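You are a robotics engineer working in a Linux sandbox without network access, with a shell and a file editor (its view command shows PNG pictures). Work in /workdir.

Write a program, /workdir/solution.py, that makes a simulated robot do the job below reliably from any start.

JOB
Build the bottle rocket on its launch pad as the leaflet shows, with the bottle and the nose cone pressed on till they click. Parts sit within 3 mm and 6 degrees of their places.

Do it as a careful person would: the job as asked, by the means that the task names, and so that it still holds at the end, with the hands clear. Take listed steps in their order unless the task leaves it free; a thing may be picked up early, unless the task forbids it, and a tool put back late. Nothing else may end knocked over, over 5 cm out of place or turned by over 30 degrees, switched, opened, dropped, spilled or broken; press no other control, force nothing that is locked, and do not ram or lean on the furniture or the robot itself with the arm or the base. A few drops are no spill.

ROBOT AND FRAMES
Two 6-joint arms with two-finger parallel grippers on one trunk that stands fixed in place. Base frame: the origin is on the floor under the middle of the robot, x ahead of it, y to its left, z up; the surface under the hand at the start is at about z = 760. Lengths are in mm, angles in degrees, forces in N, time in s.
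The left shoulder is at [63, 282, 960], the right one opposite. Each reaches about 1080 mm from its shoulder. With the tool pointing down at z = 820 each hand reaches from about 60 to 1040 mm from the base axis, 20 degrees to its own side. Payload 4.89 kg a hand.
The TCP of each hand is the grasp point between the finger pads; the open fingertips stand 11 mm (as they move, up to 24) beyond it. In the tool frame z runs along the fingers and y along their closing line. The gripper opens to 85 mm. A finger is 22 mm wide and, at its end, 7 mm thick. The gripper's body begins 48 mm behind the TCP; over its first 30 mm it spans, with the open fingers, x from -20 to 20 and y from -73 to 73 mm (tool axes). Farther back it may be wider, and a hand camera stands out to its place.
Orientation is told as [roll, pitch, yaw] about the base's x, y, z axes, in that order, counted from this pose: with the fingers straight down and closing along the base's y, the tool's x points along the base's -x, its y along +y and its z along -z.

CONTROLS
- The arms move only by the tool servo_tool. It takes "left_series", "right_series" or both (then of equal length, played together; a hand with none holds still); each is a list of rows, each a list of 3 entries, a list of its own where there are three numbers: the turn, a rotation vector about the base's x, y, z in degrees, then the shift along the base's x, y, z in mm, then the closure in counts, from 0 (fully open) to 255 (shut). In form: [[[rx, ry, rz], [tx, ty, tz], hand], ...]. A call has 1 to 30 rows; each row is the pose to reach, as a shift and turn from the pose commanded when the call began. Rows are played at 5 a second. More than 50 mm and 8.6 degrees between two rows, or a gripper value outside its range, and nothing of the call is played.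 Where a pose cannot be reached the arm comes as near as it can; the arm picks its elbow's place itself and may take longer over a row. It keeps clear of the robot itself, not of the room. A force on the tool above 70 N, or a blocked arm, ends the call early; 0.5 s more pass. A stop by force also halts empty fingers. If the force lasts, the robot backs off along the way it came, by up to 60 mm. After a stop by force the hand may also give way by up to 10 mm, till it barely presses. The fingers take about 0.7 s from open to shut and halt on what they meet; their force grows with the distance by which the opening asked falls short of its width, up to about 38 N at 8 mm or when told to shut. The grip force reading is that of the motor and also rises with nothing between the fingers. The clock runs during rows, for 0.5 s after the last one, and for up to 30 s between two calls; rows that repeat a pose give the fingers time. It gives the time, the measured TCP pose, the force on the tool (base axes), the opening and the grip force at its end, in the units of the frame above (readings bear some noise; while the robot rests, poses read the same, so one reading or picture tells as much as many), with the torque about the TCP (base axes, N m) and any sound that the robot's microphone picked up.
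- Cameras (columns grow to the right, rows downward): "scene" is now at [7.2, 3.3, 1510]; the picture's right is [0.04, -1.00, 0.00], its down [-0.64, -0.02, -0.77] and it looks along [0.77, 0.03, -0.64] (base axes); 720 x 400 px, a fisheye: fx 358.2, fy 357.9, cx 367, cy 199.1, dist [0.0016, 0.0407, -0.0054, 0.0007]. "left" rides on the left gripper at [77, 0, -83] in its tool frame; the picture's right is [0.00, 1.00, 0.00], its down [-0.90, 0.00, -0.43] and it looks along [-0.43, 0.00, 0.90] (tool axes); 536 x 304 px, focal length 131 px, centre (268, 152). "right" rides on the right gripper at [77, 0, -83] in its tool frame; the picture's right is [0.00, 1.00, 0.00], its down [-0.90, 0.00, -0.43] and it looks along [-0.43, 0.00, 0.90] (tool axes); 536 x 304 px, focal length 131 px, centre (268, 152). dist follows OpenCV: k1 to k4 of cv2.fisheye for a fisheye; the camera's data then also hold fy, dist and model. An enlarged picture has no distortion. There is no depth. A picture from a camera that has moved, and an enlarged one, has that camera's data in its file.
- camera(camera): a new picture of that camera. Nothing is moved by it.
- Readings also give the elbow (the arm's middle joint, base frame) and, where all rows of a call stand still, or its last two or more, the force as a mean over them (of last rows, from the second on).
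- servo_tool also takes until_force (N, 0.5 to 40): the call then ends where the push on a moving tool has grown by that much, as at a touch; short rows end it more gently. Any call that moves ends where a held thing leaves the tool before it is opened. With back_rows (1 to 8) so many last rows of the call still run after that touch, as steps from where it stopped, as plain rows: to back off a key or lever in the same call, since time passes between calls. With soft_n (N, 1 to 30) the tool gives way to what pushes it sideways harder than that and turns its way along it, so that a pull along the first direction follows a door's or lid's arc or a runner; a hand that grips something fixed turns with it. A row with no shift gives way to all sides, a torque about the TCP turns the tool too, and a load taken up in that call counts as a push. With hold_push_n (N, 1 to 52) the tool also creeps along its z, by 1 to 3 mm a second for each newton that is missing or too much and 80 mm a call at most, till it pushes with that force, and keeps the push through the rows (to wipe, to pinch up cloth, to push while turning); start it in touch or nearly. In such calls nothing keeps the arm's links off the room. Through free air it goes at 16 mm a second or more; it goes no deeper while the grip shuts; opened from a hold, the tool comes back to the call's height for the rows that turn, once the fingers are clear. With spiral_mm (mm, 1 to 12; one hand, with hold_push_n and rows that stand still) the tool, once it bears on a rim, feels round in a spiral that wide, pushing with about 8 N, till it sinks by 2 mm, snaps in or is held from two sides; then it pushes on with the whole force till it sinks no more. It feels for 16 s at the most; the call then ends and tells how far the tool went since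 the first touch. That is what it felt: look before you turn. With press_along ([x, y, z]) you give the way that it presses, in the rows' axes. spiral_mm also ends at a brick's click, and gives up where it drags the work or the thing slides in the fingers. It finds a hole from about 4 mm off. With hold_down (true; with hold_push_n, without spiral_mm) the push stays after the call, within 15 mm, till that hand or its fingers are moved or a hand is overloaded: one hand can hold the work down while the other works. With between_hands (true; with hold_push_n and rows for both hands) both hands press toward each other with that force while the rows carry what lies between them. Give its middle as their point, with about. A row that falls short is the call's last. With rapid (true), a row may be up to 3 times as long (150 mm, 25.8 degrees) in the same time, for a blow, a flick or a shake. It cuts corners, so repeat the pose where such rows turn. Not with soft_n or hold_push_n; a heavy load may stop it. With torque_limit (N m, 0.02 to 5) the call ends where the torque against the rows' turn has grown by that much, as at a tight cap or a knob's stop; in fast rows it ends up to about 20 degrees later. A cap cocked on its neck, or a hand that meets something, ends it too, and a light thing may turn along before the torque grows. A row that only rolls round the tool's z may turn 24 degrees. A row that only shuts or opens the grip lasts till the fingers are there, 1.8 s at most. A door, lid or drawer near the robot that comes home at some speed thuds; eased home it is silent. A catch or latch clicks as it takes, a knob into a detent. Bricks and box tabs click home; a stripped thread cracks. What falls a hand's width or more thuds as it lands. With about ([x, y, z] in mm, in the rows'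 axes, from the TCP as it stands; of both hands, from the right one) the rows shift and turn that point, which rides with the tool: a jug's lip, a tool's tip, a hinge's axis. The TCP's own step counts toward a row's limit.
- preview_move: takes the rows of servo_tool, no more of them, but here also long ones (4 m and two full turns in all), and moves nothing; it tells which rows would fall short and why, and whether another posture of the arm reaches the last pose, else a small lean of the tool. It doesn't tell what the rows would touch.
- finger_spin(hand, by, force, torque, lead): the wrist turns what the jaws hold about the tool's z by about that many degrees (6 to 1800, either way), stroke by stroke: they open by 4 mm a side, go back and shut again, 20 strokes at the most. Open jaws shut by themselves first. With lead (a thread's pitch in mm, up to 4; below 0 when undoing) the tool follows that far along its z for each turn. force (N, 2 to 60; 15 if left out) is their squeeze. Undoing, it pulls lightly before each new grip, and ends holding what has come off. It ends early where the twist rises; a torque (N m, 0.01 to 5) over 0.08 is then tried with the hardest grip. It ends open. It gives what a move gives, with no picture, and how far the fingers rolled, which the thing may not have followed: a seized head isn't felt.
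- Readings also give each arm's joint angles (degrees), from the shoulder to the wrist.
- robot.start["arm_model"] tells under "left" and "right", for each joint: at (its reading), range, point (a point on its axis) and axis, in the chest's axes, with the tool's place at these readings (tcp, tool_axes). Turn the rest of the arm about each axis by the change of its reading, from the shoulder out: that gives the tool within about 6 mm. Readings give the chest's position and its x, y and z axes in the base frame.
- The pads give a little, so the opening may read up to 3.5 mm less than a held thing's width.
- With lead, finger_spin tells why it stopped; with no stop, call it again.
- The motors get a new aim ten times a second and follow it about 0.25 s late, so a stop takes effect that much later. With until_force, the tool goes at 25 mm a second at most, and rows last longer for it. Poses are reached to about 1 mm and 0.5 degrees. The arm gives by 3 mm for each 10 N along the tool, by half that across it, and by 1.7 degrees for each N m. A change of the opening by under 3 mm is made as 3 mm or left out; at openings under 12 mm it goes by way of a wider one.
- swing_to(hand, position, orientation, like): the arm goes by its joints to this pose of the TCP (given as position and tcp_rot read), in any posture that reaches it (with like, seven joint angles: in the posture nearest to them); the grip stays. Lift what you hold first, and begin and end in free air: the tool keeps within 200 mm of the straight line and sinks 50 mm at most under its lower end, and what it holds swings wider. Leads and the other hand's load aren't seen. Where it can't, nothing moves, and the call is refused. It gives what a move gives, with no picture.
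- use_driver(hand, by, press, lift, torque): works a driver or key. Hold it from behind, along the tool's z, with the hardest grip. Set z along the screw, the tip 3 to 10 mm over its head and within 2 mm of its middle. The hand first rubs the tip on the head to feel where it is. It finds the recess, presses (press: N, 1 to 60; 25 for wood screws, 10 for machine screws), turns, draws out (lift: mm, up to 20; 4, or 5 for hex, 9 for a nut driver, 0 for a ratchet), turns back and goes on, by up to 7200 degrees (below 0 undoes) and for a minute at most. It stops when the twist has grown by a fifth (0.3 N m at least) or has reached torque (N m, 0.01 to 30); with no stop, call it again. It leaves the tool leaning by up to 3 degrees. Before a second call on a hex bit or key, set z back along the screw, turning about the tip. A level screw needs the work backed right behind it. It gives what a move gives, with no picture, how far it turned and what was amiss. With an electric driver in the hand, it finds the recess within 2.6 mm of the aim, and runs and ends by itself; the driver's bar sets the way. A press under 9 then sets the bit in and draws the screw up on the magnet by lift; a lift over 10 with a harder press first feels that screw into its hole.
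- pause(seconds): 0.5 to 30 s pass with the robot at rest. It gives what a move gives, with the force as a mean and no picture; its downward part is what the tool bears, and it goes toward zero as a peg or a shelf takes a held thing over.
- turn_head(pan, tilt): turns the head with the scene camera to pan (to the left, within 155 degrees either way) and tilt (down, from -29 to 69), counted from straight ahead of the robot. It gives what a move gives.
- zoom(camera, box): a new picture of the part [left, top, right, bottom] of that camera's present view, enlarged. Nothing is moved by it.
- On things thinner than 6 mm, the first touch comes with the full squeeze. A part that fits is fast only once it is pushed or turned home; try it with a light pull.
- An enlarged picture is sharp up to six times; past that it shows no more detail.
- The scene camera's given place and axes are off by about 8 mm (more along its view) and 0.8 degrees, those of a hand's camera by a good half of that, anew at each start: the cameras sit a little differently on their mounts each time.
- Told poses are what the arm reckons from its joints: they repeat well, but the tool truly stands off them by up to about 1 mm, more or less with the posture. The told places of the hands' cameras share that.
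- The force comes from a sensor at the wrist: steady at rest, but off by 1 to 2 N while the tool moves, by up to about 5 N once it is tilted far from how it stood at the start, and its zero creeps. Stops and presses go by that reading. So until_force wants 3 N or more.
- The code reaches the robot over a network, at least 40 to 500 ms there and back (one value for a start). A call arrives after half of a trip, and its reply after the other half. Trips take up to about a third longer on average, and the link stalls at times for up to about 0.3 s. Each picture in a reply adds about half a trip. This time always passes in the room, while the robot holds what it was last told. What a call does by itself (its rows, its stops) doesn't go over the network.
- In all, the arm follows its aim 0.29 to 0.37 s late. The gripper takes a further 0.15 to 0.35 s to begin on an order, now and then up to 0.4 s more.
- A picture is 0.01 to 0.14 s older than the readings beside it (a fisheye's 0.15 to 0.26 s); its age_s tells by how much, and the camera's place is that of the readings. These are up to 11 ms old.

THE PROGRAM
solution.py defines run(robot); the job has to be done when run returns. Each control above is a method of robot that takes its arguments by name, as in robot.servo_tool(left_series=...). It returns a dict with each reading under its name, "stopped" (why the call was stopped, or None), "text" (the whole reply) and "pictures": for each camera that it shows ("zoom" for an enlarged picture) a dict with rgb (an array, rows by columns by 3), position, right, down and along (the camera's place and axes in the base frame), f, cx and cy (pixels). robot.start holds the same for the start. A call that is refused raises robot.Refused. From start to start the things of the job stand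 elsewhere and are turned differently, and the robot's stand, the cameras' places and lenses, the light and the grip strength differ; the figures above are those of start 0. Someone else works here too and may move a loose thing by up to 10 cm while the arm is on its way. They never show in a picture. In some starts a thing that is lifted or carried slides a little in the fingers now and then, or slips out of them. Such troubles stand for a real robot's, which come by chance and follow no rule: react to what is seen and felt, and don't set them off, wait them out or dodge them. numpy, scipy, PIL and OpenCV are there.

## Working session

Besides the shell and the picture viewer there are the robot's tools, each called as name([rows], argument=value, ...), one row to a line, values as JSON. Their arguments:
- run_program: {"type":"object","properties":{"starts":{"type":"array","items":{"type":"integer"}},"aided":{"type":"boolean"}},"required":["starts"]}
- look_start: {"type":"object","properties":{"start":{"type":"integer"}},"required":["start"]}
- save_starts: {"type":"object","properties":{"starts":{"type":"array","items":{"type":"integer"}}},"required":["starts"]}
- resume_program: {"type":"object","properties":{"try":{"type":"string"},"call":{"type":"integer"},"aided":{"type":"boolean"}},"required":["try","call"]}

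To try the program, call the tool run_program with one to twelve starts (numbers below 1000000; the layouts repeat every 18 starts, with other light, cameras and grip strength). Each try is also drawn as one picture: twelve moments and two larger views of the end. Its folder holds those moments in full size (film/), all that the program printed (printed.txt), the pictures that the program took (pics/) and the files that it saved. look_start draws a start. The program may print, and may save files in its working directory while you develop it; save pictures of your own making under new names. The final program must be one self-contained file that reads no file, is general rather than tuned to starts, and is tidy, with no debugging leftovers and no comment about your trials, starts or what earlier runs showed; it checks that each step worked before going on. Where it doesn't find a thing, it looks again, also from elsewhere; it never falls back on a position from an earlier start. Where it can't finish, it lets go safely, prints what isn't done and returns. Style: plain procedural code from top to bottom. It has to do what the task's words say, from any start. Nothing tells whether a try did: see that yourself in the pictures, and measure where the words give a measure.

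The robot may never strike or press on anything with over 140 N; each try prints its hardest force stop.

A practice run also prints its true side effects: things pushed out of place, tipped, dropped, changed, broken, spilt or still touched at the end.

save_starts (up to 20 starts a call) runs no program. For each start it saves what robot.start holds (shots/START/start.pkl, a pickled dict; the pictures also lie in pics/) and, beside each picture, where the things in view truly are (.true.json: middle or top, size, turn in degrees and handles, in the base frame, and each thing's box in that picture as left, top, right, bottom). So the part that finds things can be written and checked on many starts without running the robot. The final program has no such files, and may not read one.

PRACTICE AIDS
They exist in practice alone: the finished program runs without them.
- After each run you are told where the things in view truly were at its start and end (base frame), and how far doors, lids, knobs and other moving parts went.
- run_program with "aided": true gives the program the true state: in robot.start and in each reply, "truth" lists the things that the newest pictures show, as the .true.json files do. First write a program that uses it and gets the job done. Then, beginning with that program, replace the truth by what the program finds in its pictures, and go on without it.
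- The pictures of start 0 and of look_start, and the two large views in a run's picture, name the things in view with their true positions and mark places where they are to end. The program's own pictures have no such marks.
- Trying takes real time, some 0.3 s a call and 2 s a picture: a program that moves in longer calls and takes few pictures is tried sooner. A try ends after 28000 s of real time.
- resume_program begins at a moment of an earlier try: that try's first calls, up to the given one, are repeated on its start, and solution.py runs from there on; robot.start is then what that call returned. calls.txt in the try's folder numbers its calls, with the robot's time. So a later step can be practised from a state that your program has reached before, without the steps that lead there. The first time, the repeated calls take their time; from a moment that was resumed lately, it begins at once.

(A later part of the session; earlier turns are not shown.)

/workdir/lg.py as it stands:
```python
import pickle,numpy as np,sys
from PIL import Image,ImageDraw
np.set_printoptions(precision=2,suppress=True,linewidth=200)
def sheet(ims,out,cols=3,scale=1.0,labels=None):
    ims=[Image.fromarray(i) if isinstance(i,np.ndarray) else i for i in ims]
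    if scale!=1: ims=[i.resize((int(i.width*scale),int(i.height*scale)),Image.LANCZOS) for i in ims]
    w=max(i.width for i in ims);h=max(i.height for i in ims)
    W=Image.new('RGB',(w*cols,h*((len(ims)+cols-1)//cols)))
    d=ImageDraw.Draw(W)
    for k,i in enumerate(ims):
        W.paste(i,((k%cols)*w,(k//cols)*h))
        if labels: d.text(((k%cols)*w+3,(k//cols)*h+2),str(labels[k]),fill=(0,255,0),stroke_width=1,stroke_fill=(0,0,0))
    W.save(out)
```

run_program(starts=[30,31,32,33,34,35,36,37,38,39,40,41])

```text
start 30: the program ran to its end; ended at 518 s after 285 calls; force stops 0; side effects: none; picture: runs/035_start30/film.png
truly, at the start (base frame, mm): launch pad middle [849.0, -51.0, 802.0], turned -74.0 degrees; fin collar middle [818.0, 140.0, 791.0], turned -87.0 degrees; rocket fin middle [899.0, 205.0, 800.0], turned 3.0 degrees; rocket fin middle [901.0, 165.0, 800.0], turned 3.0 degrees; rocket fin middle [904.0, 125.0, 800.0], turned 3.0 degrees; rocket fin middle [906.0, 85.0, 800.0], turned 3.0 degrees; rocket bottle middle [920.0, -263.0, 795.0], turned 10.0 degrees; nose cone middle [830.0, -238.0, 805.0], turned -94.0 degrees; glue gun switch middle [865.0, -466.0, 846.0], turned to -12.0 degrees (shut -12.0, open 12.0); short bottle sleeve middle [825.0, 355.0, 804.0], turned -90.0 degrees; rocket second parts board middle [860.0, -278.0, 772.0], turned -94.0 degrees; rocket first parts board middle [861.0, 142.0, 770.0], turned -87.0 degrees
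truly, at the end (base frame, mm): launch pad middle [849.0, -51.0, 802.0], turned -74.0 degrees; fin collar middle [849.0, -51.0, 812.0], turned -89.0 degrees; rocket fin middle [849.0, -3.0, 824.0], turned 91.0 degrees; rocket fin middle [801.0, -52.0, 824.0], turned -179.0 degrees; rocket fin middle [849.0, -99.0, 824.0], turned -89.0 degrees; rocket fin middle [897.0, -51.0, 824.0], turned 1.0 degrees; rocket bottle middle [849.0, -51.0, 892.0], turned 179.0 degrees; nose cone middle [849.0, -51.0, 979.0], turned -81.0 degrees; short bottle sleeve middle [825.0, 355.0, 804.0], turned -90.0 degrees; tall bottle sleeve middle [825.0, 485.0, 817.0], turned -90.0 degrees; glue gun switch middle [865.0, -466.0, 846.0], turned to -12.0 degrees (shut -12.0, open 12.0); rocket second parts board middle [860.0, -278.0, 772.0], turned -94.0 degrees; hot glue stick middle [865.0, -536.0, 865.0], turned 0.0 degrees; hot glue gun middle [865.0, -496.0, 815.0], turned 90.0 degrees; glue gun trigger middle [865.0, -505.0, 804.0], slid to -0.0 (shut 0.0, open 10.0)
truly, parts that move: glue gun switch turns from -12 (shut) to 12 (open) degrees: -12 at the start, -12 to -12 on the way, -12 at the end; glue gun trigger slides from 0 (shut) to 10 (open) mm: -0 at the start, -0 to -0 on the way, -0 at the end
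The yellow fin has slipped out of the fingers.
The rocket is built.

start 31: the program ran to its end; ended at 438 s after 249 calls; force stops 0; side effects: none; picture: runs/035_start31/film.png
truly, at the start (base frame, mm): launch pad middle [757.0, -19.0, 802.0], turned -101.0 degrees; fin collar middle [717.0, 205.0, 791.0], turned -90.0 degrees; rocket fin middle [802.0, 265.0, 800.0], turned 0.0 degrees; rocket fin middle [802.0, 225.0, 800.0], turned 0.0 degrees; rocket fin middle [802.0, 185.0, 800.0], turned 0.0 degrees; rocket fin middle [802.0, 145.0, 800.0], turned 0.0 degrees; rocket bottle middle [835.0, -206.0, 794.0], turned 32.0 degrees; nose cone middle [728.0, -167.0, 805.0], turned -90.0 degrees; glue gun switch middle [765.0, -416.0, 846.0], turned to -12.0 degrees (shut -12.0, open 12.0); short bottle sleeve middle [725.0, 405.0, 804.0], turned -90.0 degrees; hot glue stick middle [765.0, -486.0, 865.0], turned 0.0 degrees; rocket second parts board middle [760.0, -205.0, 772.0], turned -90.0 degrees; hot glue gun middle [765.0, -446.0, 815.0], turned 90.0 degrees; glue gun trigger middle [765.0, -455.0, 804.0], slid to -0.0 (shut 0.0, open 10.0); tall bottle sleeve middle [725.0, 535.0, 817.0], turned -90.0 degrees; rocket first parts board middle [760.0, 205.0, 770.0], turned -90.0 degrees
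truly, at the end (base frame, mm): launch pad middle [757.0, -19.0, 802.0], turned -101.0 degrees; fin collar middle [757.0, -19.0, 812.0], turned -90.0 degrees; rocket fin middle [757.0, 28.0, 824.0], turned 90.0 degrees; rocket fin middle [709.0, -19.0, 824.0], turned -180.0 degrees; rocket fin middle [757.0, -67.0, 824.0], turned -90.0 degrees; rocket fin middle [805.0, -19.0, 824.0], turned 0.0 degrees; rocket bottle middle [757.0, -19.0, 892.0], turned -132.0 degrees; nose cone middle [757.0, -19.0, 979.0], turned -89.0 degrees; short bottle sleeve middle [725.0, 405.0, 804.0], turned -90.0 degrees; glue gun switch middle [765.0, -416.0, 846.0], turned to -12.0 degrees (shut -12.0, open 12.0); hot glue gun middle [765.0, -446.0, 815.0], turned 90.0 degrees; glue gun trigger middle [765.0, -455.0, 804.0], slid to -0.0 (shut 0.0, open 10.0); tall bottle sleeve middle [725.0, 535.0, 817.0], turned -90.0 degrees; rocket second parts board middle [760.0, -205.0, 772.0], turned -90.0 degrees; rocket first parts board middle [760.0, 205.0, 770.0], turned -90.0 degrees; plain bank tube middle [855.0, 410.0, 810.0], turned -90.0 degrees
truly, parts that move: glue gun switch turns from -12 (shut) to 12 (open) degrees: -12 at the start, -12 to -12 on the way, -12 at the end; glue gun trigger slides from 0 (shut) to 10 (open) mm: -0 at the start, -0 to -0 on the way, -0 at the end
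The rocket is built.

start 32: the program ran to its end; ended at 467 s after 245 calls; force stops 0; side effects: none; picture: runs/035_start32/film.png
truly, at the start (base frame, mm): launch pad middle [772.0, -51.0, 802.0], turned -83.0 degrees; fin collar middle [762.0, 131.0, 791.0], turned 31.0 degrees; rocket fin middle [858.0, 196.0, 800.0], turned -10.0 degrees; rocket fin middle [851.0, 156.0, 800.0], turned -10.0 degrees; rocket fin middle [844.0, 117.0, 800.0], turned -10.0 degrees; rocket fin middle [837.0, 77.0, 800.0], turned -10.0 degrees; rocket bottle middle [859.0, -248.0, 794.0], turned -124.0 degrees; nose cone middle [775.0, -246.0, 805.0], turned -85.0 degrees; short bottle sleeve middle [775.0, 355.0, 804.0], turned -90.0 degrees; rocket first parts board middle [806.0, 144.0, 770.0], turned -100.0 degrees; tall bottle sleeve middle [775.0, 485.0, 817.0], turned -90.0 degrees; plain bank tube middle [905.0, 360.0, 810.0], turned -90.0 degrees; rocket second parts board middle [810.0, -281.0, 772.0], turned -85.0 degrees; glue gun switch middle [815.0, -466.0, 846.0], turned to -12.0 degrees (shut -12.0, open 12.0); hot glue stick middle [815.0, -536.0, 865.0], turned 0.0 degrees; slotted card lid middle [905.0, 490.0, 767.0], turned -90.0 degrees
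truly, at the end (base frame, mm): launch pad middle [772.0, -51.0, 802.0], turned -83.0 degrees; fin collar middle [771.0, -51.0, 812.0], turned 0.0 degrees; rocket fin middle [771.0, -4.0, 824.0], turned 90.0 degrees; rocket fin middle [724.0, -51.0, 824.0], turned 180.0 degrees; rocket fin middle [771.0, -99.0, 824.0], turned -90.0 degrees; rocket fin middle [819.0, -52.0, 824.0], turned 0.0 degrees; rocket bottle middle [771.0, -51.0, 892.0], turned -142.0 degrees; nose cone middle [771.0, -51.0, 979.0], turned -70.0 degrees; short bottle sleeve middle [775.0, 355.0, 804.0], turned -90.0 degrees; tall bottle sleeve middle [775.0, 485.0, 817.0], turned -90.0 degrees; glue gun switch middle [815.0, -466.0, 846.0], turned to -12.0 degrees (shut -12.0, open 12.0); rocket second parts board middle [810.0, -281.0, 772.0], turned -85.0 degrees; hot glue gun middle [815.0, -496.0, 815.0], turned 90.0 degrees; glue gun trigger middle [815.0, -505.0, 804.0], slid to -0.0 (shut 0.0, open 10.0); rocket first parts board middle [806.0, 143.0, 770.0], turned -100.0 degrees; plain bank tube middle [905.0, 360.0, 810.0], turned -90.0 degrees
truly, parts that move: glue gun switch turns from -12 (shut) to 12 (open) degrees: -12 at the start, -12 to -12 on the way, -12 at the end; glue gun trigger slides from 0 (shut) to 10 (open) mm: -0 at the start, -0 to -0 on the way, -0 at the end
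The rocket is built.

start 33: the program ran to its end; ended at 730 s after 400 calls; force stops 0; side effects: rocket bottle is still touched; picture: runs/035_start33/film.png
truly, at the start (base frame, mm): launch pad middle [718.0, 24.0, 802.0], turned -81.0 degrees; fin collar middle [662.0, 222.0, 791.0], turned -95.0 degrees; rocket fin middle [751.0, 275.0, 800.0], turned -5.0 degrees; rocket fin middle [748.0, 235.0, 800.0], turned -5.0 degrees; rocket fin middle [744.0, 195.0, 800.0], turned -5.0 degrees; rocket fin middle [741.0, 155.0, 800.0], turned -5.0 degrees; rocket bottle middle [775.0, -178.0, 794.0], turned -32.0 degrees; nose cone middle [676.0, -192.0, 805.0], turned -89.0 degrees; short bottle sleeve middle [675.0, 405.0, 804.0], turned -90.0 degrees; tall bottle sleeve middle [675.0, 535.0, 817.0], turned -90.0 degrees; plain bank tube middle [805.0, 410.0, 810.0], turned -90.0 degrees; glue gun switch middle [715.0, -416.0, 846.0], turned to -12.0 degrees (shut -12.0, open 12.0); rocket second parts board middle [708.0, -230.0, 772.0], turned -89.0 degrees; slotted card lid middle [805.0, 540.0, 767.0], turned -90.0 degrees; rocket first parts board middle [704.0, 219.0, 770.0], turned -95.0 degrees; hot glue stick middle [715.0, -486.0, 865.0], turned 0.0 degrees
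truly, at the end (base frame, mm): launch pad middle [718.0, 24.0, 802.0], turned -81.0 degrees; fin collar middle [717.0, 23.0, 812.0], turned -88.0 degrees; rocket fin middle [716.0, 71.0, 824.0], turned 92.0 degrees; rocket fin middle [670.0, 22.0, 824.0], turned -178.0 degrees; rocket fin middle [719.0, -24.0, 824.0], turned -88.0 degrees; rocket fin middle [765.0, 25.0, 824.0], turned 2.0 degrees; rocket bottle middle [526.0, -330.0, 978.0], turned -95.0 degrees; nose cone middle [676.0, -192.0, 805.0], turned -90.0 degrees; short bottle sleeve middle [675.0, 405.0, 804.0], turned -90.0 degrees; hot glue gun middle [715.0, -446.0, 815.0], turned 90.0 degrees; tall bottle sleeve middle [675.0, 535.0, 817.0], turned -90.0 degrees; rocket second parts board middle [708.0, -230.0, 772.0], turned -90.0 degrees; rocket first parts board middle [708.0, 216.0, 770.0], turned -95.0 degrees; plain bank tube middle [805.0, 410.0, 810.0], turned -90.0 degrees; hot glue stick middle [827.0, -445.0, 813.0], turned 61.0 degrees; hot glue stick middle [863.0, -445.0, 813.0], turned -60.0 degrees
truly, parts that move: glue gun switch turns from -12 (shut) to 12 (open) degrees: -12 at the start, -12 to -12 on the way, -12 at the end; glue gun trigger slides from 0 (shut) to 10 (open) mm: -0 at the start, -0 to -0 on the way, -0 at the end
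The right camera could not be calibrated.
The red fin has slipped out of the fingers.
The yellow fin has slipped out of the fingers.
The bottle has slipped out of the fingers.
Not done: bottle, cone

start 34: the program ran to its end; ended at 459 s after 242 calls; force stops 0; side effects: none; picture: runs/035_start34/film.png
truly, at the start (base frame, mm): launch pad middle [746.0, 123.0, 802.0], turned -97.0 degrees; fin collar middle [717.0, 305.0, 791.0], turned -90.0 degrees; rocket fin middle [802.0, 365.0, 800.0], turned 0.0 degrees; rocket fin middle [802.0, 325.0, 800.0], turned 0.0 degrees; rocket fin middle [802.0, 285.0, 800.0], turned 0.0 degrees; rocket fin middle [802.0, 245.0, 800.0], turned 0.0 degrees; rocket bottle middle [798.0, -59.0, 794.0], turned 170.0 degrees; nose cone middle [724.0, -72.0, 805.0], turned -94.0 degrees; short bottle sleeve middle [725.0, 505.0, 804.0], turned -90.0 degrees; rocket first parts board middle [760.0, 305.0, 770.0], turned -90.0 degrees; rocket second parts board middle [753.0, -112.0, 772.0], turned -94.0 degrees; tall bottle sleeve middle [725.0, 635.0, 817.0], turned -90.0 degrees; glue gun switch middle [765.0, -316.0, 846.0], turned to -12.0 degrees (shut -12.0, open 12.0); plain bank tube middle [855.0, 510.0, 810.0], turned -90.0 degrees; hot glue stick middle [765.0, -386.0, 865.0], turned 0.0 degrees
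truly, at the end (base frame, mm): launch pad middle [746.0, 123.0, 802.0], turned -97.0 degrees; fin collar middle [746.0, 123.0, 812.0], turned -90.0 degrees; rocket fin middle [747.0, 171.0, 824.0], turned 90.0 degrees; rocket fin middle [699.0, 123.0, 824.0], turned 180.0 degrees; rocket fin middle [746.0, 75.0, 824.0], turned -90.0 degrees; rocket fin middle [794.0, 123.0, 824.0], turned 0.0 degrees; rocket bottle middle [746.0, 123.0, 892.0], turned -103.0 degrees; nose cone middle [746.0, 123.0, 979.0], turned -79.0 degrees; glue gun switch middle [765.0, -316.0, 846.0], turned to -12.0 degrees (shut -12.0, open 12.0); hot glue gun middle [765.0, -346.0, 815.0], turned 90.0 degrees; glue gun trigger middle [765.0, -355.0, 804.0], slid to -0.0 (shut 0.0, open 10.0); short bottle sleeve middle [725.0, 505.0, 804.0], turned -90.0 degrees; rocket first parts board middle [760.0, 305.0, 770.0], turned -90.0 degrees; rocket second parts board middle [752.0, -110.0, 772.0], turned -94.0 degrees; hot glue stick middle [877.0, -345.0, 813.0], turned 61.0 degrees; tall bottle sleeve middle [725.0, 635.0, 817.0], turned -90.0 degrees
truly, parts that move: glue gun switch turns from -12 (shut) to 12 (open) degrees: -12 at the start, -12 to -12 on the way, -12 at the end; glue gun trigger slides from 0 (shut) to 10 (open) mm: -0 at the start, -0 to -0 on the way, -0 at the end
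The rocket is built.

start 35: the program ran to its end; ended at 490 s after 255 calls; force stops 0; side effects: none; picture: runs/035_start35/film.png
truly, at the start (base frame, mm): launch pad middle [854.0, 35.0, 802.0], turned -107.0 degrees; fin collar middle [818.0, 284.0, 791.0], turned -164.0 degrees; rocket fin middle [898.0, 324.0, 800.0], turned 4.0 degrees; rocket fin middle [901.0, 284.0, 800.0], turned 4.0 degrees; rocket fin middle [903.0, 244.0, 800.0], turned 4.0 degrees; rocket fin middle [906.0, 204.0, 800.0], turned 4.0 degrees; rocket bottle middle [857.0, -222.0, 795.0], turned 81.0 degrees; nose cone middle [820.0, -122.0, 805.0], turned -86.0 degrees; rocket second parts board middle [855.0, -158.0, 772.0], turned -86.0 degrees; glue gun switch middle [865.0, -366.0, 846.0], turned to -12.0 degrees (shut -12.0, open 12.0); hot glue stick middle [865.0, -436.0, 865.0], turned 0.0 degrees; hot glue gun middle [865.0, -396.0, 815.0], turned 90.0 degrees
truly, at the end (base frame, mm): launch pad middle [854.0, 35.0, 802.0], turned -107.0 degrees; fin collar middle [854.0, 34.0, 812.0], turned 179.0 degrees; rocket fin middle [855.0, 82.0, 824.0], turned 89.0 degrees; rocket fin middle [806.0, 36.0, 824.0], turned 179.0 degrees; rocket fin middle [853.0, -14.0, 824.0], turned -91.0 degrees; rocket fin middle [902.0, 33.0, 824.0], turned -1.0 degrees; rocket bottle middle [854.0, 34.0, 892.0], turned -155.0 degrees; nose cone middle [854.0, 34.0, 979.0], turned -72.0 degrees; glue gun switch middle [865.0, -366.0, 846.0], turned to -12.0 degrees (shut -12.0, open 12.0); short bottle sleeve middle [825.0, 455.0, 804.0], turned -90.0 degrees; hot glue stick middle [865.0, -436.0, 865.0], turned 0.0 degrees; hot glue gun middle [865.0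, -396.0, 815.0], turned 90.0 degrees; rocket first parts board middle [860.0, 262.0, 770.0], turned -86.0 degrees; tall bottle sleeve middle [825.0, 585.0, 817.0], turned -90.0 degrees; rocket second parts board middle [855.0, -158.0, 772.0], turned -86.0 degrees
truly, parts that move: glue gun switch turns from -12 (shut) to 12 (open) degrees: -12 at the start, -12 to -12 on the way, -12 at the end; glue gun trigger slides from 0 (shut) to 10 (open) mm: -0 at the start, -0 to -0 on the way, -0 at the end
The rocket is built.

start 36: the program ran to its end; ended at 571 s after 302 calls; force stops 0; side effects: none; picture: runs/035_start36/film.png
truly, at the start (base frame, mm): launch pad middle [871.0, 57.0, 802.0], turned -82.0 degrees; fin collar middle [811.0, 206.0, 791.0], turned 140.0 degrees; rocket fin middle [881.0, 324.0, 800.0], turned 5.0 degrees; rocket fin middle [884.0, 284.0, 800.0], turned 5.0 degrees; rocket fin middle [888.0, 244.0, 800.0], turned 5.0 degrees; rocket fin middle [891.0, 204.0, 800.0], turned 5.0 degrees; rocket bottle middle [839.0, -219.0, 794.0], turned 4.0 degrees; nose cone middle [828.0, -117.0, 805.0], turned -90.0 degrees; short bottle sleeve middle [825.0, 455.0, 804.0], turned -90.0 degrees; rocket first parts board middle [845.0, 260.0, 770.0], turned -85.0 degrees; tall bottle sleeve middle [825.0, 585.0, 817.0], turned -90.0 degrees; rocket second parts board middle [860.0, -155.0, 772.0], turned -90.0 degrees; plain bank tube middle [955.0, 460.0, 810.0], turned -90.0 degrees; glue gun switch middle [865.0, -366.0, 846.0], turned to -12.0 degrees (shut -12.0, open 12.0)
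truly, at the end (base frame, mm): launch pad middle [871.0, 57.0, 802.0], turned -82.0 degrees; fin collar middle [871.0, 57.0, 812.0], turned 91.0 degrees; rocket fin middle [870.0, 104.0, 824.0], turned 91.0 degrees; rocket fin middle [823.0, 56.0, 824.0], turned -179.0 degrees; rocket fin middle [872.0, 9.0, 824.0], turned -89.0 degrees; rocket fin middle [919.0, 58.0, 824.0], turned 1.0 degrees; rocket bottle middle [871.0, 57.0, 892.0], turned -132.0 degrees; nose cone middle [871.0, 57.0, 979.0], turned -89.0 degrees; glue gun switch middle [865.0, -366.0, 846.0], turned to -12.0 degrees (shut -12.0, open 12.0); short bottle sleeve middle [825.0, 455.0, 804.0], turned -90.0 degrees; hot glue gun middle [865.0, -396.0, 815.0], turned 90.0 degrees; glue gun trigger middle [865.0, -405.0, 804.0], slid to -0.0 (shut 0.0, open 10.0); rocket first parts board middle [849.0, 264.0, 770.0], turned -85.0 degrees; tall bottle sleeve middle [825.0, 585.0, 817.0], turned -90.0 degrees; rocket second parts board middle [860.0, -155.0, 772.0], turned -90.0 degrees
truly, parts that move: glue gun switch turns from -12 (shut) to 12 (open) degrees: -12 at the start, -12 to -12 on the way, -12 at the end; glue gun trigger slides from 0 (shut) to 10 (open) mm: -0 at the start, -0 to -0 on the way, -0 at the end
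The yellow fin has slipped out of the fingers.
The rocket is built.

start 37: the program ran to its end; ended at 419 s after 241 calls; force stops 0; side effects: none; picture: runs/035_start37/film.png
truly, at the start (base frame, mm): launch pad middle [853.0, 47.0, 802.0], turned -85.0 degrees; fin collar middle [818.0, 245.0, 791.0], turned -88.0 degrees; rocket fin middle [901.0, 308.0, 800.0], turned 2.0 degrees; rocket fin middle [902.0, 268.0, 800.0], turned 2.0 degrees; rocket fin middle [904.0, 228.0, 800.0], turned 2.0 degrees; rocket fin middle [905.0, 189.0, 800.0], turned 2.0 degrees; rocket bottle middle [859.0, -209.0, 794.0], turned 50.0 degrees; nose cone middle [828.0, -117.0, 805.0], turned -90.0 degrees; short bottle sleeve middle [825.0, 455.0, 804.0], turned -90.0 degrees; tall bottle sleeve middle [825.0, 585.0, 817.0], turned -90.0 degrees; rocket second parts board middle [860.0, -155.0, 772.0], turned -90.0 degrees; glue gun switch middle [865.0, -366.0, 846.0], turned to -12.0 degrees (shut -12.0, open 12.0); rocket first parts board middle [861.0, 247.0, 770.0], turned -88.0 degrees; plain bank tube middle [955.0, 460.0, 810.0], turned -90.0 degrees; hot glue gun middle [865.0, -396.0, 815.0], turned 90.0 degrees
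truly, at the end (base frame, mm): launch pad middle [853.0, 47.0, 802.0], turned -85.0 degrees; fin collar middle [853.0, 47.0, 812.0], turned -89.0 degrees; rocket fin middle [853.0, 95.0, 824.0], turned 91.0 degrees; rocket fin middle [806.0, 47.0, 824.0], turned -179.0 degrees; rocket fin middle [854.0, 0.0, 824.0], turned -89.0 degrees; rocket fin middle [901.0, 48.0, 824.0], turned 1.0 degrees; rocket bottle middle [853.0, 47.0, 892.0], turned -133.0 degrees; nose cone middle [853.0, 47.0, 979.0], turned -89.0 degrees; glue gun switch middle [865.0, -366.0, 846.0], turned to -12.0 degrees (shut -12.0, open 12.0); short bottle sleeve middle [825.0, 455.0, 804.0], turned -90.0 degrees; hot glue stick middle [865.0, -436.0, 865.0], turned 0.0 degrees; hot glue gun middle [865.0, -396.0, 815.0], turned 90.0 degrees; rocket first parts board middle [861.0, 247.0, 770.0], turned -88.0 degrees; tall bottle sleeve middle [825.0, 585.0, 817.0], turned -90.0 degrees; rocket second parts board middle [860.0, -155.0, 772.0], turned -90.0 degrees
truly, parts that move: glue gun switch turns from -12 (shut) to 12 (open) degrees: -12 at the start, -12 to -12 on the way, -12 at the end; glue gun trigger slides from 0 (shut) to 10 (open) mm: -0 at the start, -0 to -0 on the way, -0 at the end
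The rocket is built.

start 38: the program ran to its end; ended at 530 s after 306 calls; force stops 0; side effects: none; picture: runs/035_start38/film.png
truly, at the start (base frame, mm): launch pad middle [674.0, 75.0, 802.0], turned -98.0 degrees; fin collar middle [662.0, 257.0, 791.0], turned -87.0 degrees; rocket fin middle [744.0, 320.0, 800.0], turned 3.0 degrees; rocket fin middle [746.0, 280.0, 800.0], turned 3.0 degrees; rocket fin middle [748.0, 241.0, 800.0], turned 3.0 degrees; rocket fin middle [749.0, 201.0, 800.0], turned 3.0 degrees; rocket bottle middle [746.0, -86.0, 795.0], turned 152.0 degrees; nose cone middle [680.0, -148.0, 805.0], turned -85.0 degrees; short bottle sleeve middle [675.0, 455.0, 804.0], turned -90.0 degrees; tall bottle sleeve middle [675.0, 585.0, 817.0], turned -90.0 degrees; plain bank tube middle [805.0, 460.0, 810.0], turned -90.0 degrees; rocket first parts board middle [705.0, 259.0, 770.0], turned -87.0 degrees; rocket second parts board middle [715.0, -183.0, 772.0], turned -85.0 degrees; slotted card lid middle [805.0, 590.0, 767.0], turned -90.0 degrees; glue gun switch middle [715.0, -366.0, 846.0], turned to -12.0 degrees (shut -12.0, open 12.0); cardboard disc middle [675.0, 715.0, 761.0], turned -90.0 degrees
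truly, at the end (base frame, mm): launch pad middle [674.0, 75.0, 802.0], turned -98.0 degrees; fin collar middle [674.0, 75.0, 812.0], turned -90.0 degrees; rocket fin middle [674.0, 123.0, 824.0], turned 90.0 degrees; rocket fin middle [626.0, 75.0, 824.0], turned -180.0 degrees; rocket fin middle [674.0, 27.0, 824.0], turned -90.0 degrees; rocket fin middle [722.0, 75.0, 824.0], turned 0.0 degrees; rocket bottle middle [674.0, 75.0, 892.0], turned 150.0 degrees; nose cone middle [674.0, 75.0, 979.0], turned -68.0 degrees; glue gun switch middle [715.0, -366.0, 846.0], turned to -12.0 degrees (shut -12.0, open 12.0); short bottle sleeve middle [675.0, 455.0, 804.0], turned -90.0 degrees; hot glue gun middle [715.0, -396.0, 815.0], turned 90.0 degrees; glue gun trigger middle [715.0, -405.0, 804.0], slid to -0.0 (shut 0.0, open 10.0); rocket first parts board middle [705.0, 259.0, 770.0], turned -87.0 degrees; rocket second parts board middle [715.0, -183.0, 772.0], turned -85.0 degrees; tall bottle sleeve middle [675.0, 585.0, 817.0], turned -90.0 degrees; hot glue stick middle [827.0, -395.0, 813.0], turned 61.0 degrees
truly, parts that move: glue gun switch turns from -12 (shut) to 12 (open) degrees: -12 at the start, -12 to -12 on the way, -12 at the end; glue gun trigger slides from 0 (shut) to 10 (open) mm: -0 at the start, -0 to -0 on the way, -0 at the end
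The yellow fin has slipped out of the fingers.
The rocket is built.

start 39: the program ran to its end; ended at 517 s after 250 calls; force stops 0; side effects: none; picture: runs/035_start39/film.png
truly, at the start (base frame, mm): launch pad middle [819.0, -22.0, 802.0], turned -83.0 degrees; fin collar middle [772.0, 214.0, 791.0], turned -106.0 degrees; rocket fin middle [852.0, 215.0, 800.0], turned 0.0 degrees; rocket fin middle [852.0, 175.0, 800.0], turned 0.0 degrees; rocket fin middle [852.0, 135.0, 800.0], turned 0.0 degrees; rocket fin middle [852.0, 95.0, 800.0], turned 0.0 degrees; rocket bottle middle [866.0, -199.0, 794.0], turned 144.0 degrees; nose cone middle [776.0, -223.0, 805.0], turned -91.0 degrees; short bottle sleeve middle [775.0, 355.0, 804.0], turned -90.0 degrees; tall bottle sleeve middle [775.0, 485.0, 817.0], turned -90.0 degrees; plain bank tube middle [905.0, 360.0, 810.0], turned -90.0 degrees; rocket first parts board middle [810.0, 155.0, 770.0], turned -90.0 degrees; slotted card lid middle [905.0, 490.0, 767.0], turned -90.0 degrees; cardboard disc middle [775.0, 615.0, 761.0], turned -90.0 degrees; rocket second parts board middle [807.0, -261.0, 772.0], turned -91.0 degrees; card ear middle [1028.0, 440.0, 783.0], turned -75.0 degrees
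truly, at the end (base frame, mm): launch pad middle [819.0, -22.0, 802.0], turned -83.0 degrees; fin collar middle [819.0, -22.0, 812.0], turned -90.0 degrees; rocket fin middle [820.0, 26.0, 824.0], turned 90.0 degrees; rocket fin middle [772.0, -22.0, 824.0], turned 180.0 degrees; rocket fin middle [819.0, -70.0, 824.0], turned -90.0 degrees; rocket fin middle [867.0, -22.0, 824.0], turned 0.0 degrees; rocket bottle middle [819.0, -22.0, 892.0], turned -133.0 degrees; nose cone middle [819.0, -22.0, 979.0], turned -76.0 degrees; short bottle sleeve middle [775.0, 355.0, 804.0], turned -90.0 degrees; tall bottle sleeve middle [775.0, 485.0, 817.0], turned -90.0 degrees; rocket second parts board middle [807.0, -261.0, 772.0], turned -91.0 degrees; hot glue gun middle [815.0, -496.0, 815.0], turned 90.0 degrees; rocket first parts board middle [810.0, 155.0, 770.0], turned -90.0 degrees; plain bank tube middle [905.0, 360.0, 810.0], turned -90.0 degrees
truly, parts that move: glue gun trigger slides from 0 (shut) to 10 (open) mm: -0 at the start, -0 to -0 on the way, -0 at the end; glue gun switch turns from -12 (shut) to 12 (open) degrees: -12 at the start, -12 to -12 on the way, -12 at the end
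The rocket is built.

start 40: the program ran to its end; ended at 504 s after 278 calls; force stops 0; side effects: none; picture: runs/035_start40/film.png
truly, at the start (base frame, mm): launch pad middle [790.0, 39.0, 802.0], turned -78.0 degrees; fin collar middle [765.0, 229.0, 791.0], turned -83.0 degrees; rocket fin middle [842.0, 299.0, 800.0], turned 7.0 degrees; rocket fin middle [847.0, 260.0, 800.0], turned 7.0 degrees; rocket fin middle [851.0, 220.0, 800.0], turned 7.0 degrees; rocket fin middle [856.0, 180.0, 800.0], turned 7.0 degrees; rocket bottle middle [853.0, -205.0, 842.0], turned -86.0 degrees; nose cone middle [781.0, -130.0, 805.0], turned -86.0 degrees; short bottle sleeve middle [775.0, 455.0, 804.0], turned -90.0 degrees; rocket first parts board middle [808.0, 235.0, 770.0], turned -83.0 degrees; tall bottle sleeve middle [775.0, 585.0, 817.0], turned -90.0 degrees; plain bank tube middle [905.0, 460.0, 810.0], turned -90.0 degrees; glue gun switch middle [815.0, -366.0, 846.0], turned to -12.0 degrees (shut -12.0, open 12.0); rocket second parts board middle [816.0, -165.0, 772.0], turned -86.0 degrees
truly, at the end (base frame, mm): launch pad middle [790.0, 38.0, 802.0], turned -78.0 degrees; fin collar middle [790.0, 38.0, 812.0], turned -90.0 degrees; rocket fin middle [790.0, 86.0, 824.0], turned 90.0 degrees; rocket fin middle [742.0, 38.0, 824.0], turned -180.0 degrees; rocket fin middle [790.0, -10.0, 824.0], turned -90.0 degrees; rocket fin middle [838.0, 39.0, 824.0], turned 0.0 degrees; rocket bottle middle [790.0, 38.0, 892.0], turned -79.0 degrees; nose cone middle [790.0, 38.0, 979.0], turned -70.0 degrees; glue gun switch middle [815.0, -366.0, 846.0], turned to -12.0 degrees (shut -12.0, open 12.0); short bottle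 sleeve middle [775.0, 455.0, 804.0], turned -90.0 degrees; hot glue gun middle [815.0, -396.0, 815.0], turned 90.0 degrees; glue gun trigger middle [815.0, -405.0, 804.0], slid to -0.0 (shut 0.0, open 10.0); rocket first parts board middle [808.0, 234.0, 770.0], turned -83.0 degrees; tall bottle sleeve middle [775.0, 585.0, 817.0], turned -90.0 degrees; rocket second parts board middle [816.0, -165.0, 772.0], turned -86.0 degrees
truly, parts that move: glue gun switch turns from -12 (shut) to 12 (open) degrees: -12 at the start, -12 to -12 on the way, -12 at the end; glue gun trigger slides from 0 (shut) to 10 (open) mm: -0 at the start, -0 to -0 on the way, -0 at the end
The yellow fin has slipped out of the fingers.
The rocket is built.

start 41: the program ran to its end; ended at 499 s after 255 calls; force stops 0; side effects: none; picture: runs/035_start41/film.png
truly, at the start (base frame, mm): launch pad middle [779.0, 99.0, 802.0], turned -94.0 degrees; fin collar middle [717.0, 305.0, 791.0], turned -90.0 degrees; rocket fin middle [802.0, 365.0, 800.0], turned 0.0 degrees; rocket fin middle [802.0, 325.0, 800.0], turned 0.0 degrees; rocket fin middle [802.0, 285.0, 800.0], turned 0.0 degrees; rocket fin middle [802.0, 245.0, 800.0], turned 0.0 degrees; rocket bottle middle [795.0, -147.0, 842.0], turned -90.0 degrees; nose cone middle [728.0, -67.0, 805.0], turned -90.0 degrees; short bottle sleeve middle [725.0, 505.0, 804.0], turned -90.0 degrees; rocket first parts board middle [760.0, 305.0, 770.0], turned -90.0 degrees; glue gun switch middle [765.0, -316.0, 846.0], turned to -12.0 degrees (shut -12.0, open 12.0); tall bottle sleeve middle [725.0, 635.0, 817.0], turned -90.0 degrees; plain bank tube middle [855.0, 510.0, 810.0], turned -90.0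 degrees; rocket second parts board middle [760.0, -105.0, 772.0], turned -90.0 degrees; hot glue gun middle [765.0, -346.0, 815.0], turned 90.0 degrees
truly, at the end (base frame, mm): launch pad middle [779.0, 103.0, 802.0], turned -92.0 degrees; fin collar middle [779.0, 103.0, 812.0], turned -90.0 degrees; rocket fin middle [779.0, 151.0, 824.0], turned 90.0 degrees; rocket fin middle [731.0, 102.0, 824.0], turned -180.0 degrees; rocket fin middle [779.0, 55.0, 824.0], turned -90.0 degrees; rocket fin middle [826.0, 103.0, 824.0], turned 0.0 degrees; rocket bottle middle [779.0, 103.0, 892.0], turned -70.0 degrees; nose cone middle [779.0, 103.0, 979.0], turned -74.0 degrees; glue gun switch middle [765.0, -316.0, 846.0], turned to -12.0 degrees (shut -12.0, open 12.0); hot glue gun middle [765.0, -346.0, 815.0], turned 90.0 degrees; short bottle sleeve middle [725.0, 505.0, 804.0], turned -90.0 degrees; rocket first parts board middle [760.0, 305.0, 770.0], turned -90.0 degrees; hot glue stick middle [877.0, -345.0, 813.0], turned 61.0 degrees; rocket second parts board middle [760.0, -105.0, 772.0], turned -90.0 degrees; tall bottle sleeve middle [725.0, 635.0, 817.0], turned -90.0 degrees; hot plate switch middle [669.0, -653.0, 782.0], turned to -12.0 degrees (shut -12.0, open 12.0)
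truly, parts that move: glue gun switch turns from -12 (shut) to 12 (open) degrees: -12 at the start, -12 to -12 on the way, -12 at the end; glue gun trigger slides from 0 (shut) to 10 (open) mm: -0 at the start, -0 to -0 on the way, -0 at the end; hot plate switch turns from -12 (shut) to 12 (open) degrees: -12 at the start, -12 to -12 on the way, -12 at the end
The rocket is built.
```

```bash
cd /workdir; ls runs/035_start33 ; ls runs/035_start33/pics | head -20;  ls runs/035_start33/pics | wc -l; head -14 runs/035_start33/calls.txt; sed -n 290,400p runs/035_start33/calls.txt | awk '{printf "%s:%s:%s ", $1,$2,substr($4,1,2)}'; cat runs/035_start33/pics/003*.json | head -40
```

```text
calls.txt
film
film.png
pics
printed.txt
solution.py
000_left.json
000_left.png
000_right.json
000_right.png
000_scene.json
000_scene.png
002_zoom.json
002_zoom.png
004_zoom.json
004_zoom.png
005_zoom.json
005_zoom.png
007_zoom.json
007_zoom.png
008_zoom.json
008_zoom.png
010_zoom.json
010_zoom.png
013_zoom.json
013_zoom.png
374
1 2.2 s servo_tool
2 2.5 s zoom
3 4.5 s servo_tool
4 4.7 s zoom
5 5.1 s zoom
6 5.5 s zoom
7 5.9 s zoom
8 8.9 s servo_tool
9 9.2 s zoom
10 12.2 s servo_tool
11 12.5 s zoom
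12 13.1 s zoom
13 14.0 s zoom
14 14.9 s zoom
290:501.8:se 291:502.0:zo 292:502.5:zo 293:502.9:zo 294:506.5:se 295:506.7:zo 296:507.1:zo 297:525.0:se 298:527.5:se 299:529.1:se 300:530.4:se 301:530.6:zo 302:531.1:zo 303:531.4:zo 304:531.8:zo 305:534.9:se 306:535.2:zo 307:535.6:zo 308:536.0:zo 309:539.0:se 310:540.5:se 311:541.8:se 312:542.1:zo 313:542.5:zo 314:542.9:zo 315:543.3:zo 316:546.2:se 317:546.5:zo 318:546.9:zo 319:547.3:zo 320:550.9:se 321:553.2:se 322:555.9:se 323:556.1:zo 324:556.5:zo 325:559.9:se 326:562.2:se 327:565.9:se 328:566.1:zo 329:570.0:se 330:570.2:zo 331:573.1:se 332:573.3:zo 333:573.7:zo 334:574.0:zo 335:574.5:zo 336:577.8:se 337:578.0:zo 338:581.9:se 339:582.1:zo 340:586.2:se 341:590.3:se 342:592.8:se 343:593.0:zo 344:594.5:se 345:597.5:se 346:597.7:zo 347:600.3:se 348:602.6:se 349:606.2:se 350:606.4:zo 351:606.8:zo 352:607.1:zo 353:610.9:se 354:611.1:zo 355:615.0:se 356:615.2:zo 357:619.3:se 358:623.1:se 359:625.6:se 360:625.8:zo 361:627.3:se 362:630.4:se 363:630.6:zo 364:632.0:se 365:634.3:se 366:638.0:se 367:640.1:se 368:641.8:se 369:646.8:se 370:649.9:se 371:650.2:zo 372:650.6:zo 373:651.0:zo 374:651.4:zo 375:654.4:se 376:654.7:zo 377:655.1:zo 378:655.5:zo 379:658.9:se 380:659.1:zo 381:659.5:zo 382:677.6:se 383:680.1:se 384:681.5:se 385:682.8:se 386:683.0:zo 387:683.5:zo 388:683.9:zo 389:684.3:zo 390:687.5:se 391:687.7:zo 392:688.1:zo 393:688.5:zo 394:692.3:se 395:692.5:zo 396:692.9:zo 397:710.9:se 398:713.3:se 399:725.5:se 400:729.5:se cat: 'runs/035_start33/pics/003*.json': No such file or directory
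```

View /workdir/runs/035_start33/film.png

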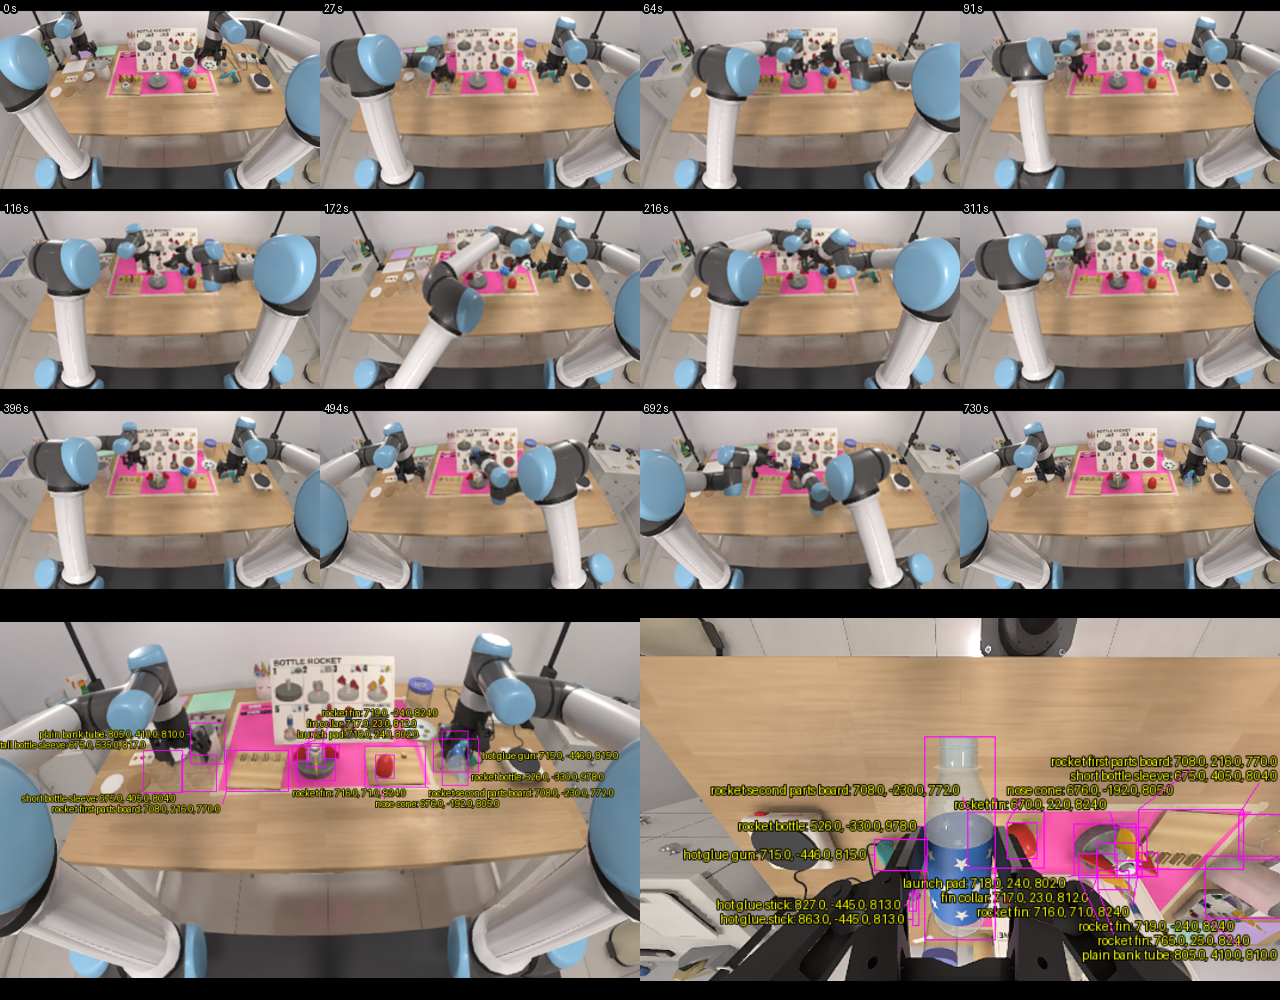

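```bash
cd /workdir; cat dev.py | head -60; cat runs/035_start33/pics/004_zoom.json; python - <<'EOF'
import cv2,numpy as np
ims=[cv2.imread(f'runs/035_start33/pics/{n:03d}_zoom.png') for n in (2,4,5,7)]
ims=[cv2.resize(i,None,fx=1.4,fy=1.4) for i in ims]
cv2.imwrite('o.png',np.vstack([np.hstack(ims[:2]),np.hstack(ims[2:])]))
EOF
```

```text
import pickle,sys,glob
import numpy as np
from lg import sheet
from PIL import Image
def load(*names):
    for n in names: exec(compile(open(f'/workdir/src/{n}.py').read(),n,'exec'),globals())
load('a_head','b_models','c_vision')
def mkview(l,mount=None):
    c=l['pic']; A=np.array([c['right'],c['down'],c['along']]).T
    U,_,V=np.linalg.svd(A); A=U@V
    tool=np.eye(4); tool[:3,:3]=A@MOUNT[:3,:3].T; tool[:3,3]=l['pose'][0]
    return dict(rgb=c['rgb'],f=c['f'],centre=np.array([c['cx'],c['cy']])-.5,tool=tool,camera=tool@(MOUNT if mount is None else mount),opening=l.get('w',85.))
def draw(view,layers,pose,k=2,im=None,col=(0,255,0)):
    if im is None: im=cv2.resize(view['rgb'],None,fx=k,fy=k,interpolation=cv2.INTER_CUBIC)
    for pieces,c in layers:
        P,n=outline(view,pieces,pose)
        if not len(P): continue
        hid=hidden_by_fingers(view,apply(pose,P))
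        for (u,v),h in zip(project(view,apply(pose,P)),hid):
            cv2.circle(im,(int(round((u+.5)*k-.5)),int(round((v+.5)*k-.5))),0 if k<2 else 1,(0,255,255) if h else col,-1)
    return im
np.set_printoptions(precision=2,suppress=True,linewidth=200)
def calib(l):
    v=mkview(l); P=[apply(inv(MOUNT),p) for p in finger_pieces(v['opening'])]
    p,q=fit([v],[(P,'not bright')],v['camera'],(3,3,5,.35,.35,.35),8,fingers_hide=False)
    return MOUNT@inv(inv(v['camera'])@p)
def dataset(d):
    L=pickle.load(open(f'runs/{d}/log.pkl','rb')); T=[t for l in L for t in (l.get('truth') or [])]
    if d.startswith('004'):
        J=pickle.load(open('joint.pkl','rb')); M={h:MOUNT@shift(J[d,h][:3])@turn(J[d,h][3:]) for h in('left','right')}
    else: M={h:calib([l for l in L if l['tag']=='finger' and l['hand']==h][0]) for h in('left','right')}
    V=[]
    for l in L:
        if 'hand' in l:
            v=mkview(l,M[l['hand']]); v['tag']=l['tag']; v['hand']=l['hand']; v['truth']=l['truth']; V.append(v)
    return V,T
DS=['004_start15']+[f'005_start{s}' for s in (1,2,4,8)]
{"position": [443.6, -331.7, 1083.7], "right": [0.0019, 1.0, -0.0012], "down": [0.9028, -0.0012, 0.4299], "along": [0.4299, -0.0019, -0.9028], "f": 418.3, "cx": 269.6, "cy": 38.2, "age_s": 0.04}
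```

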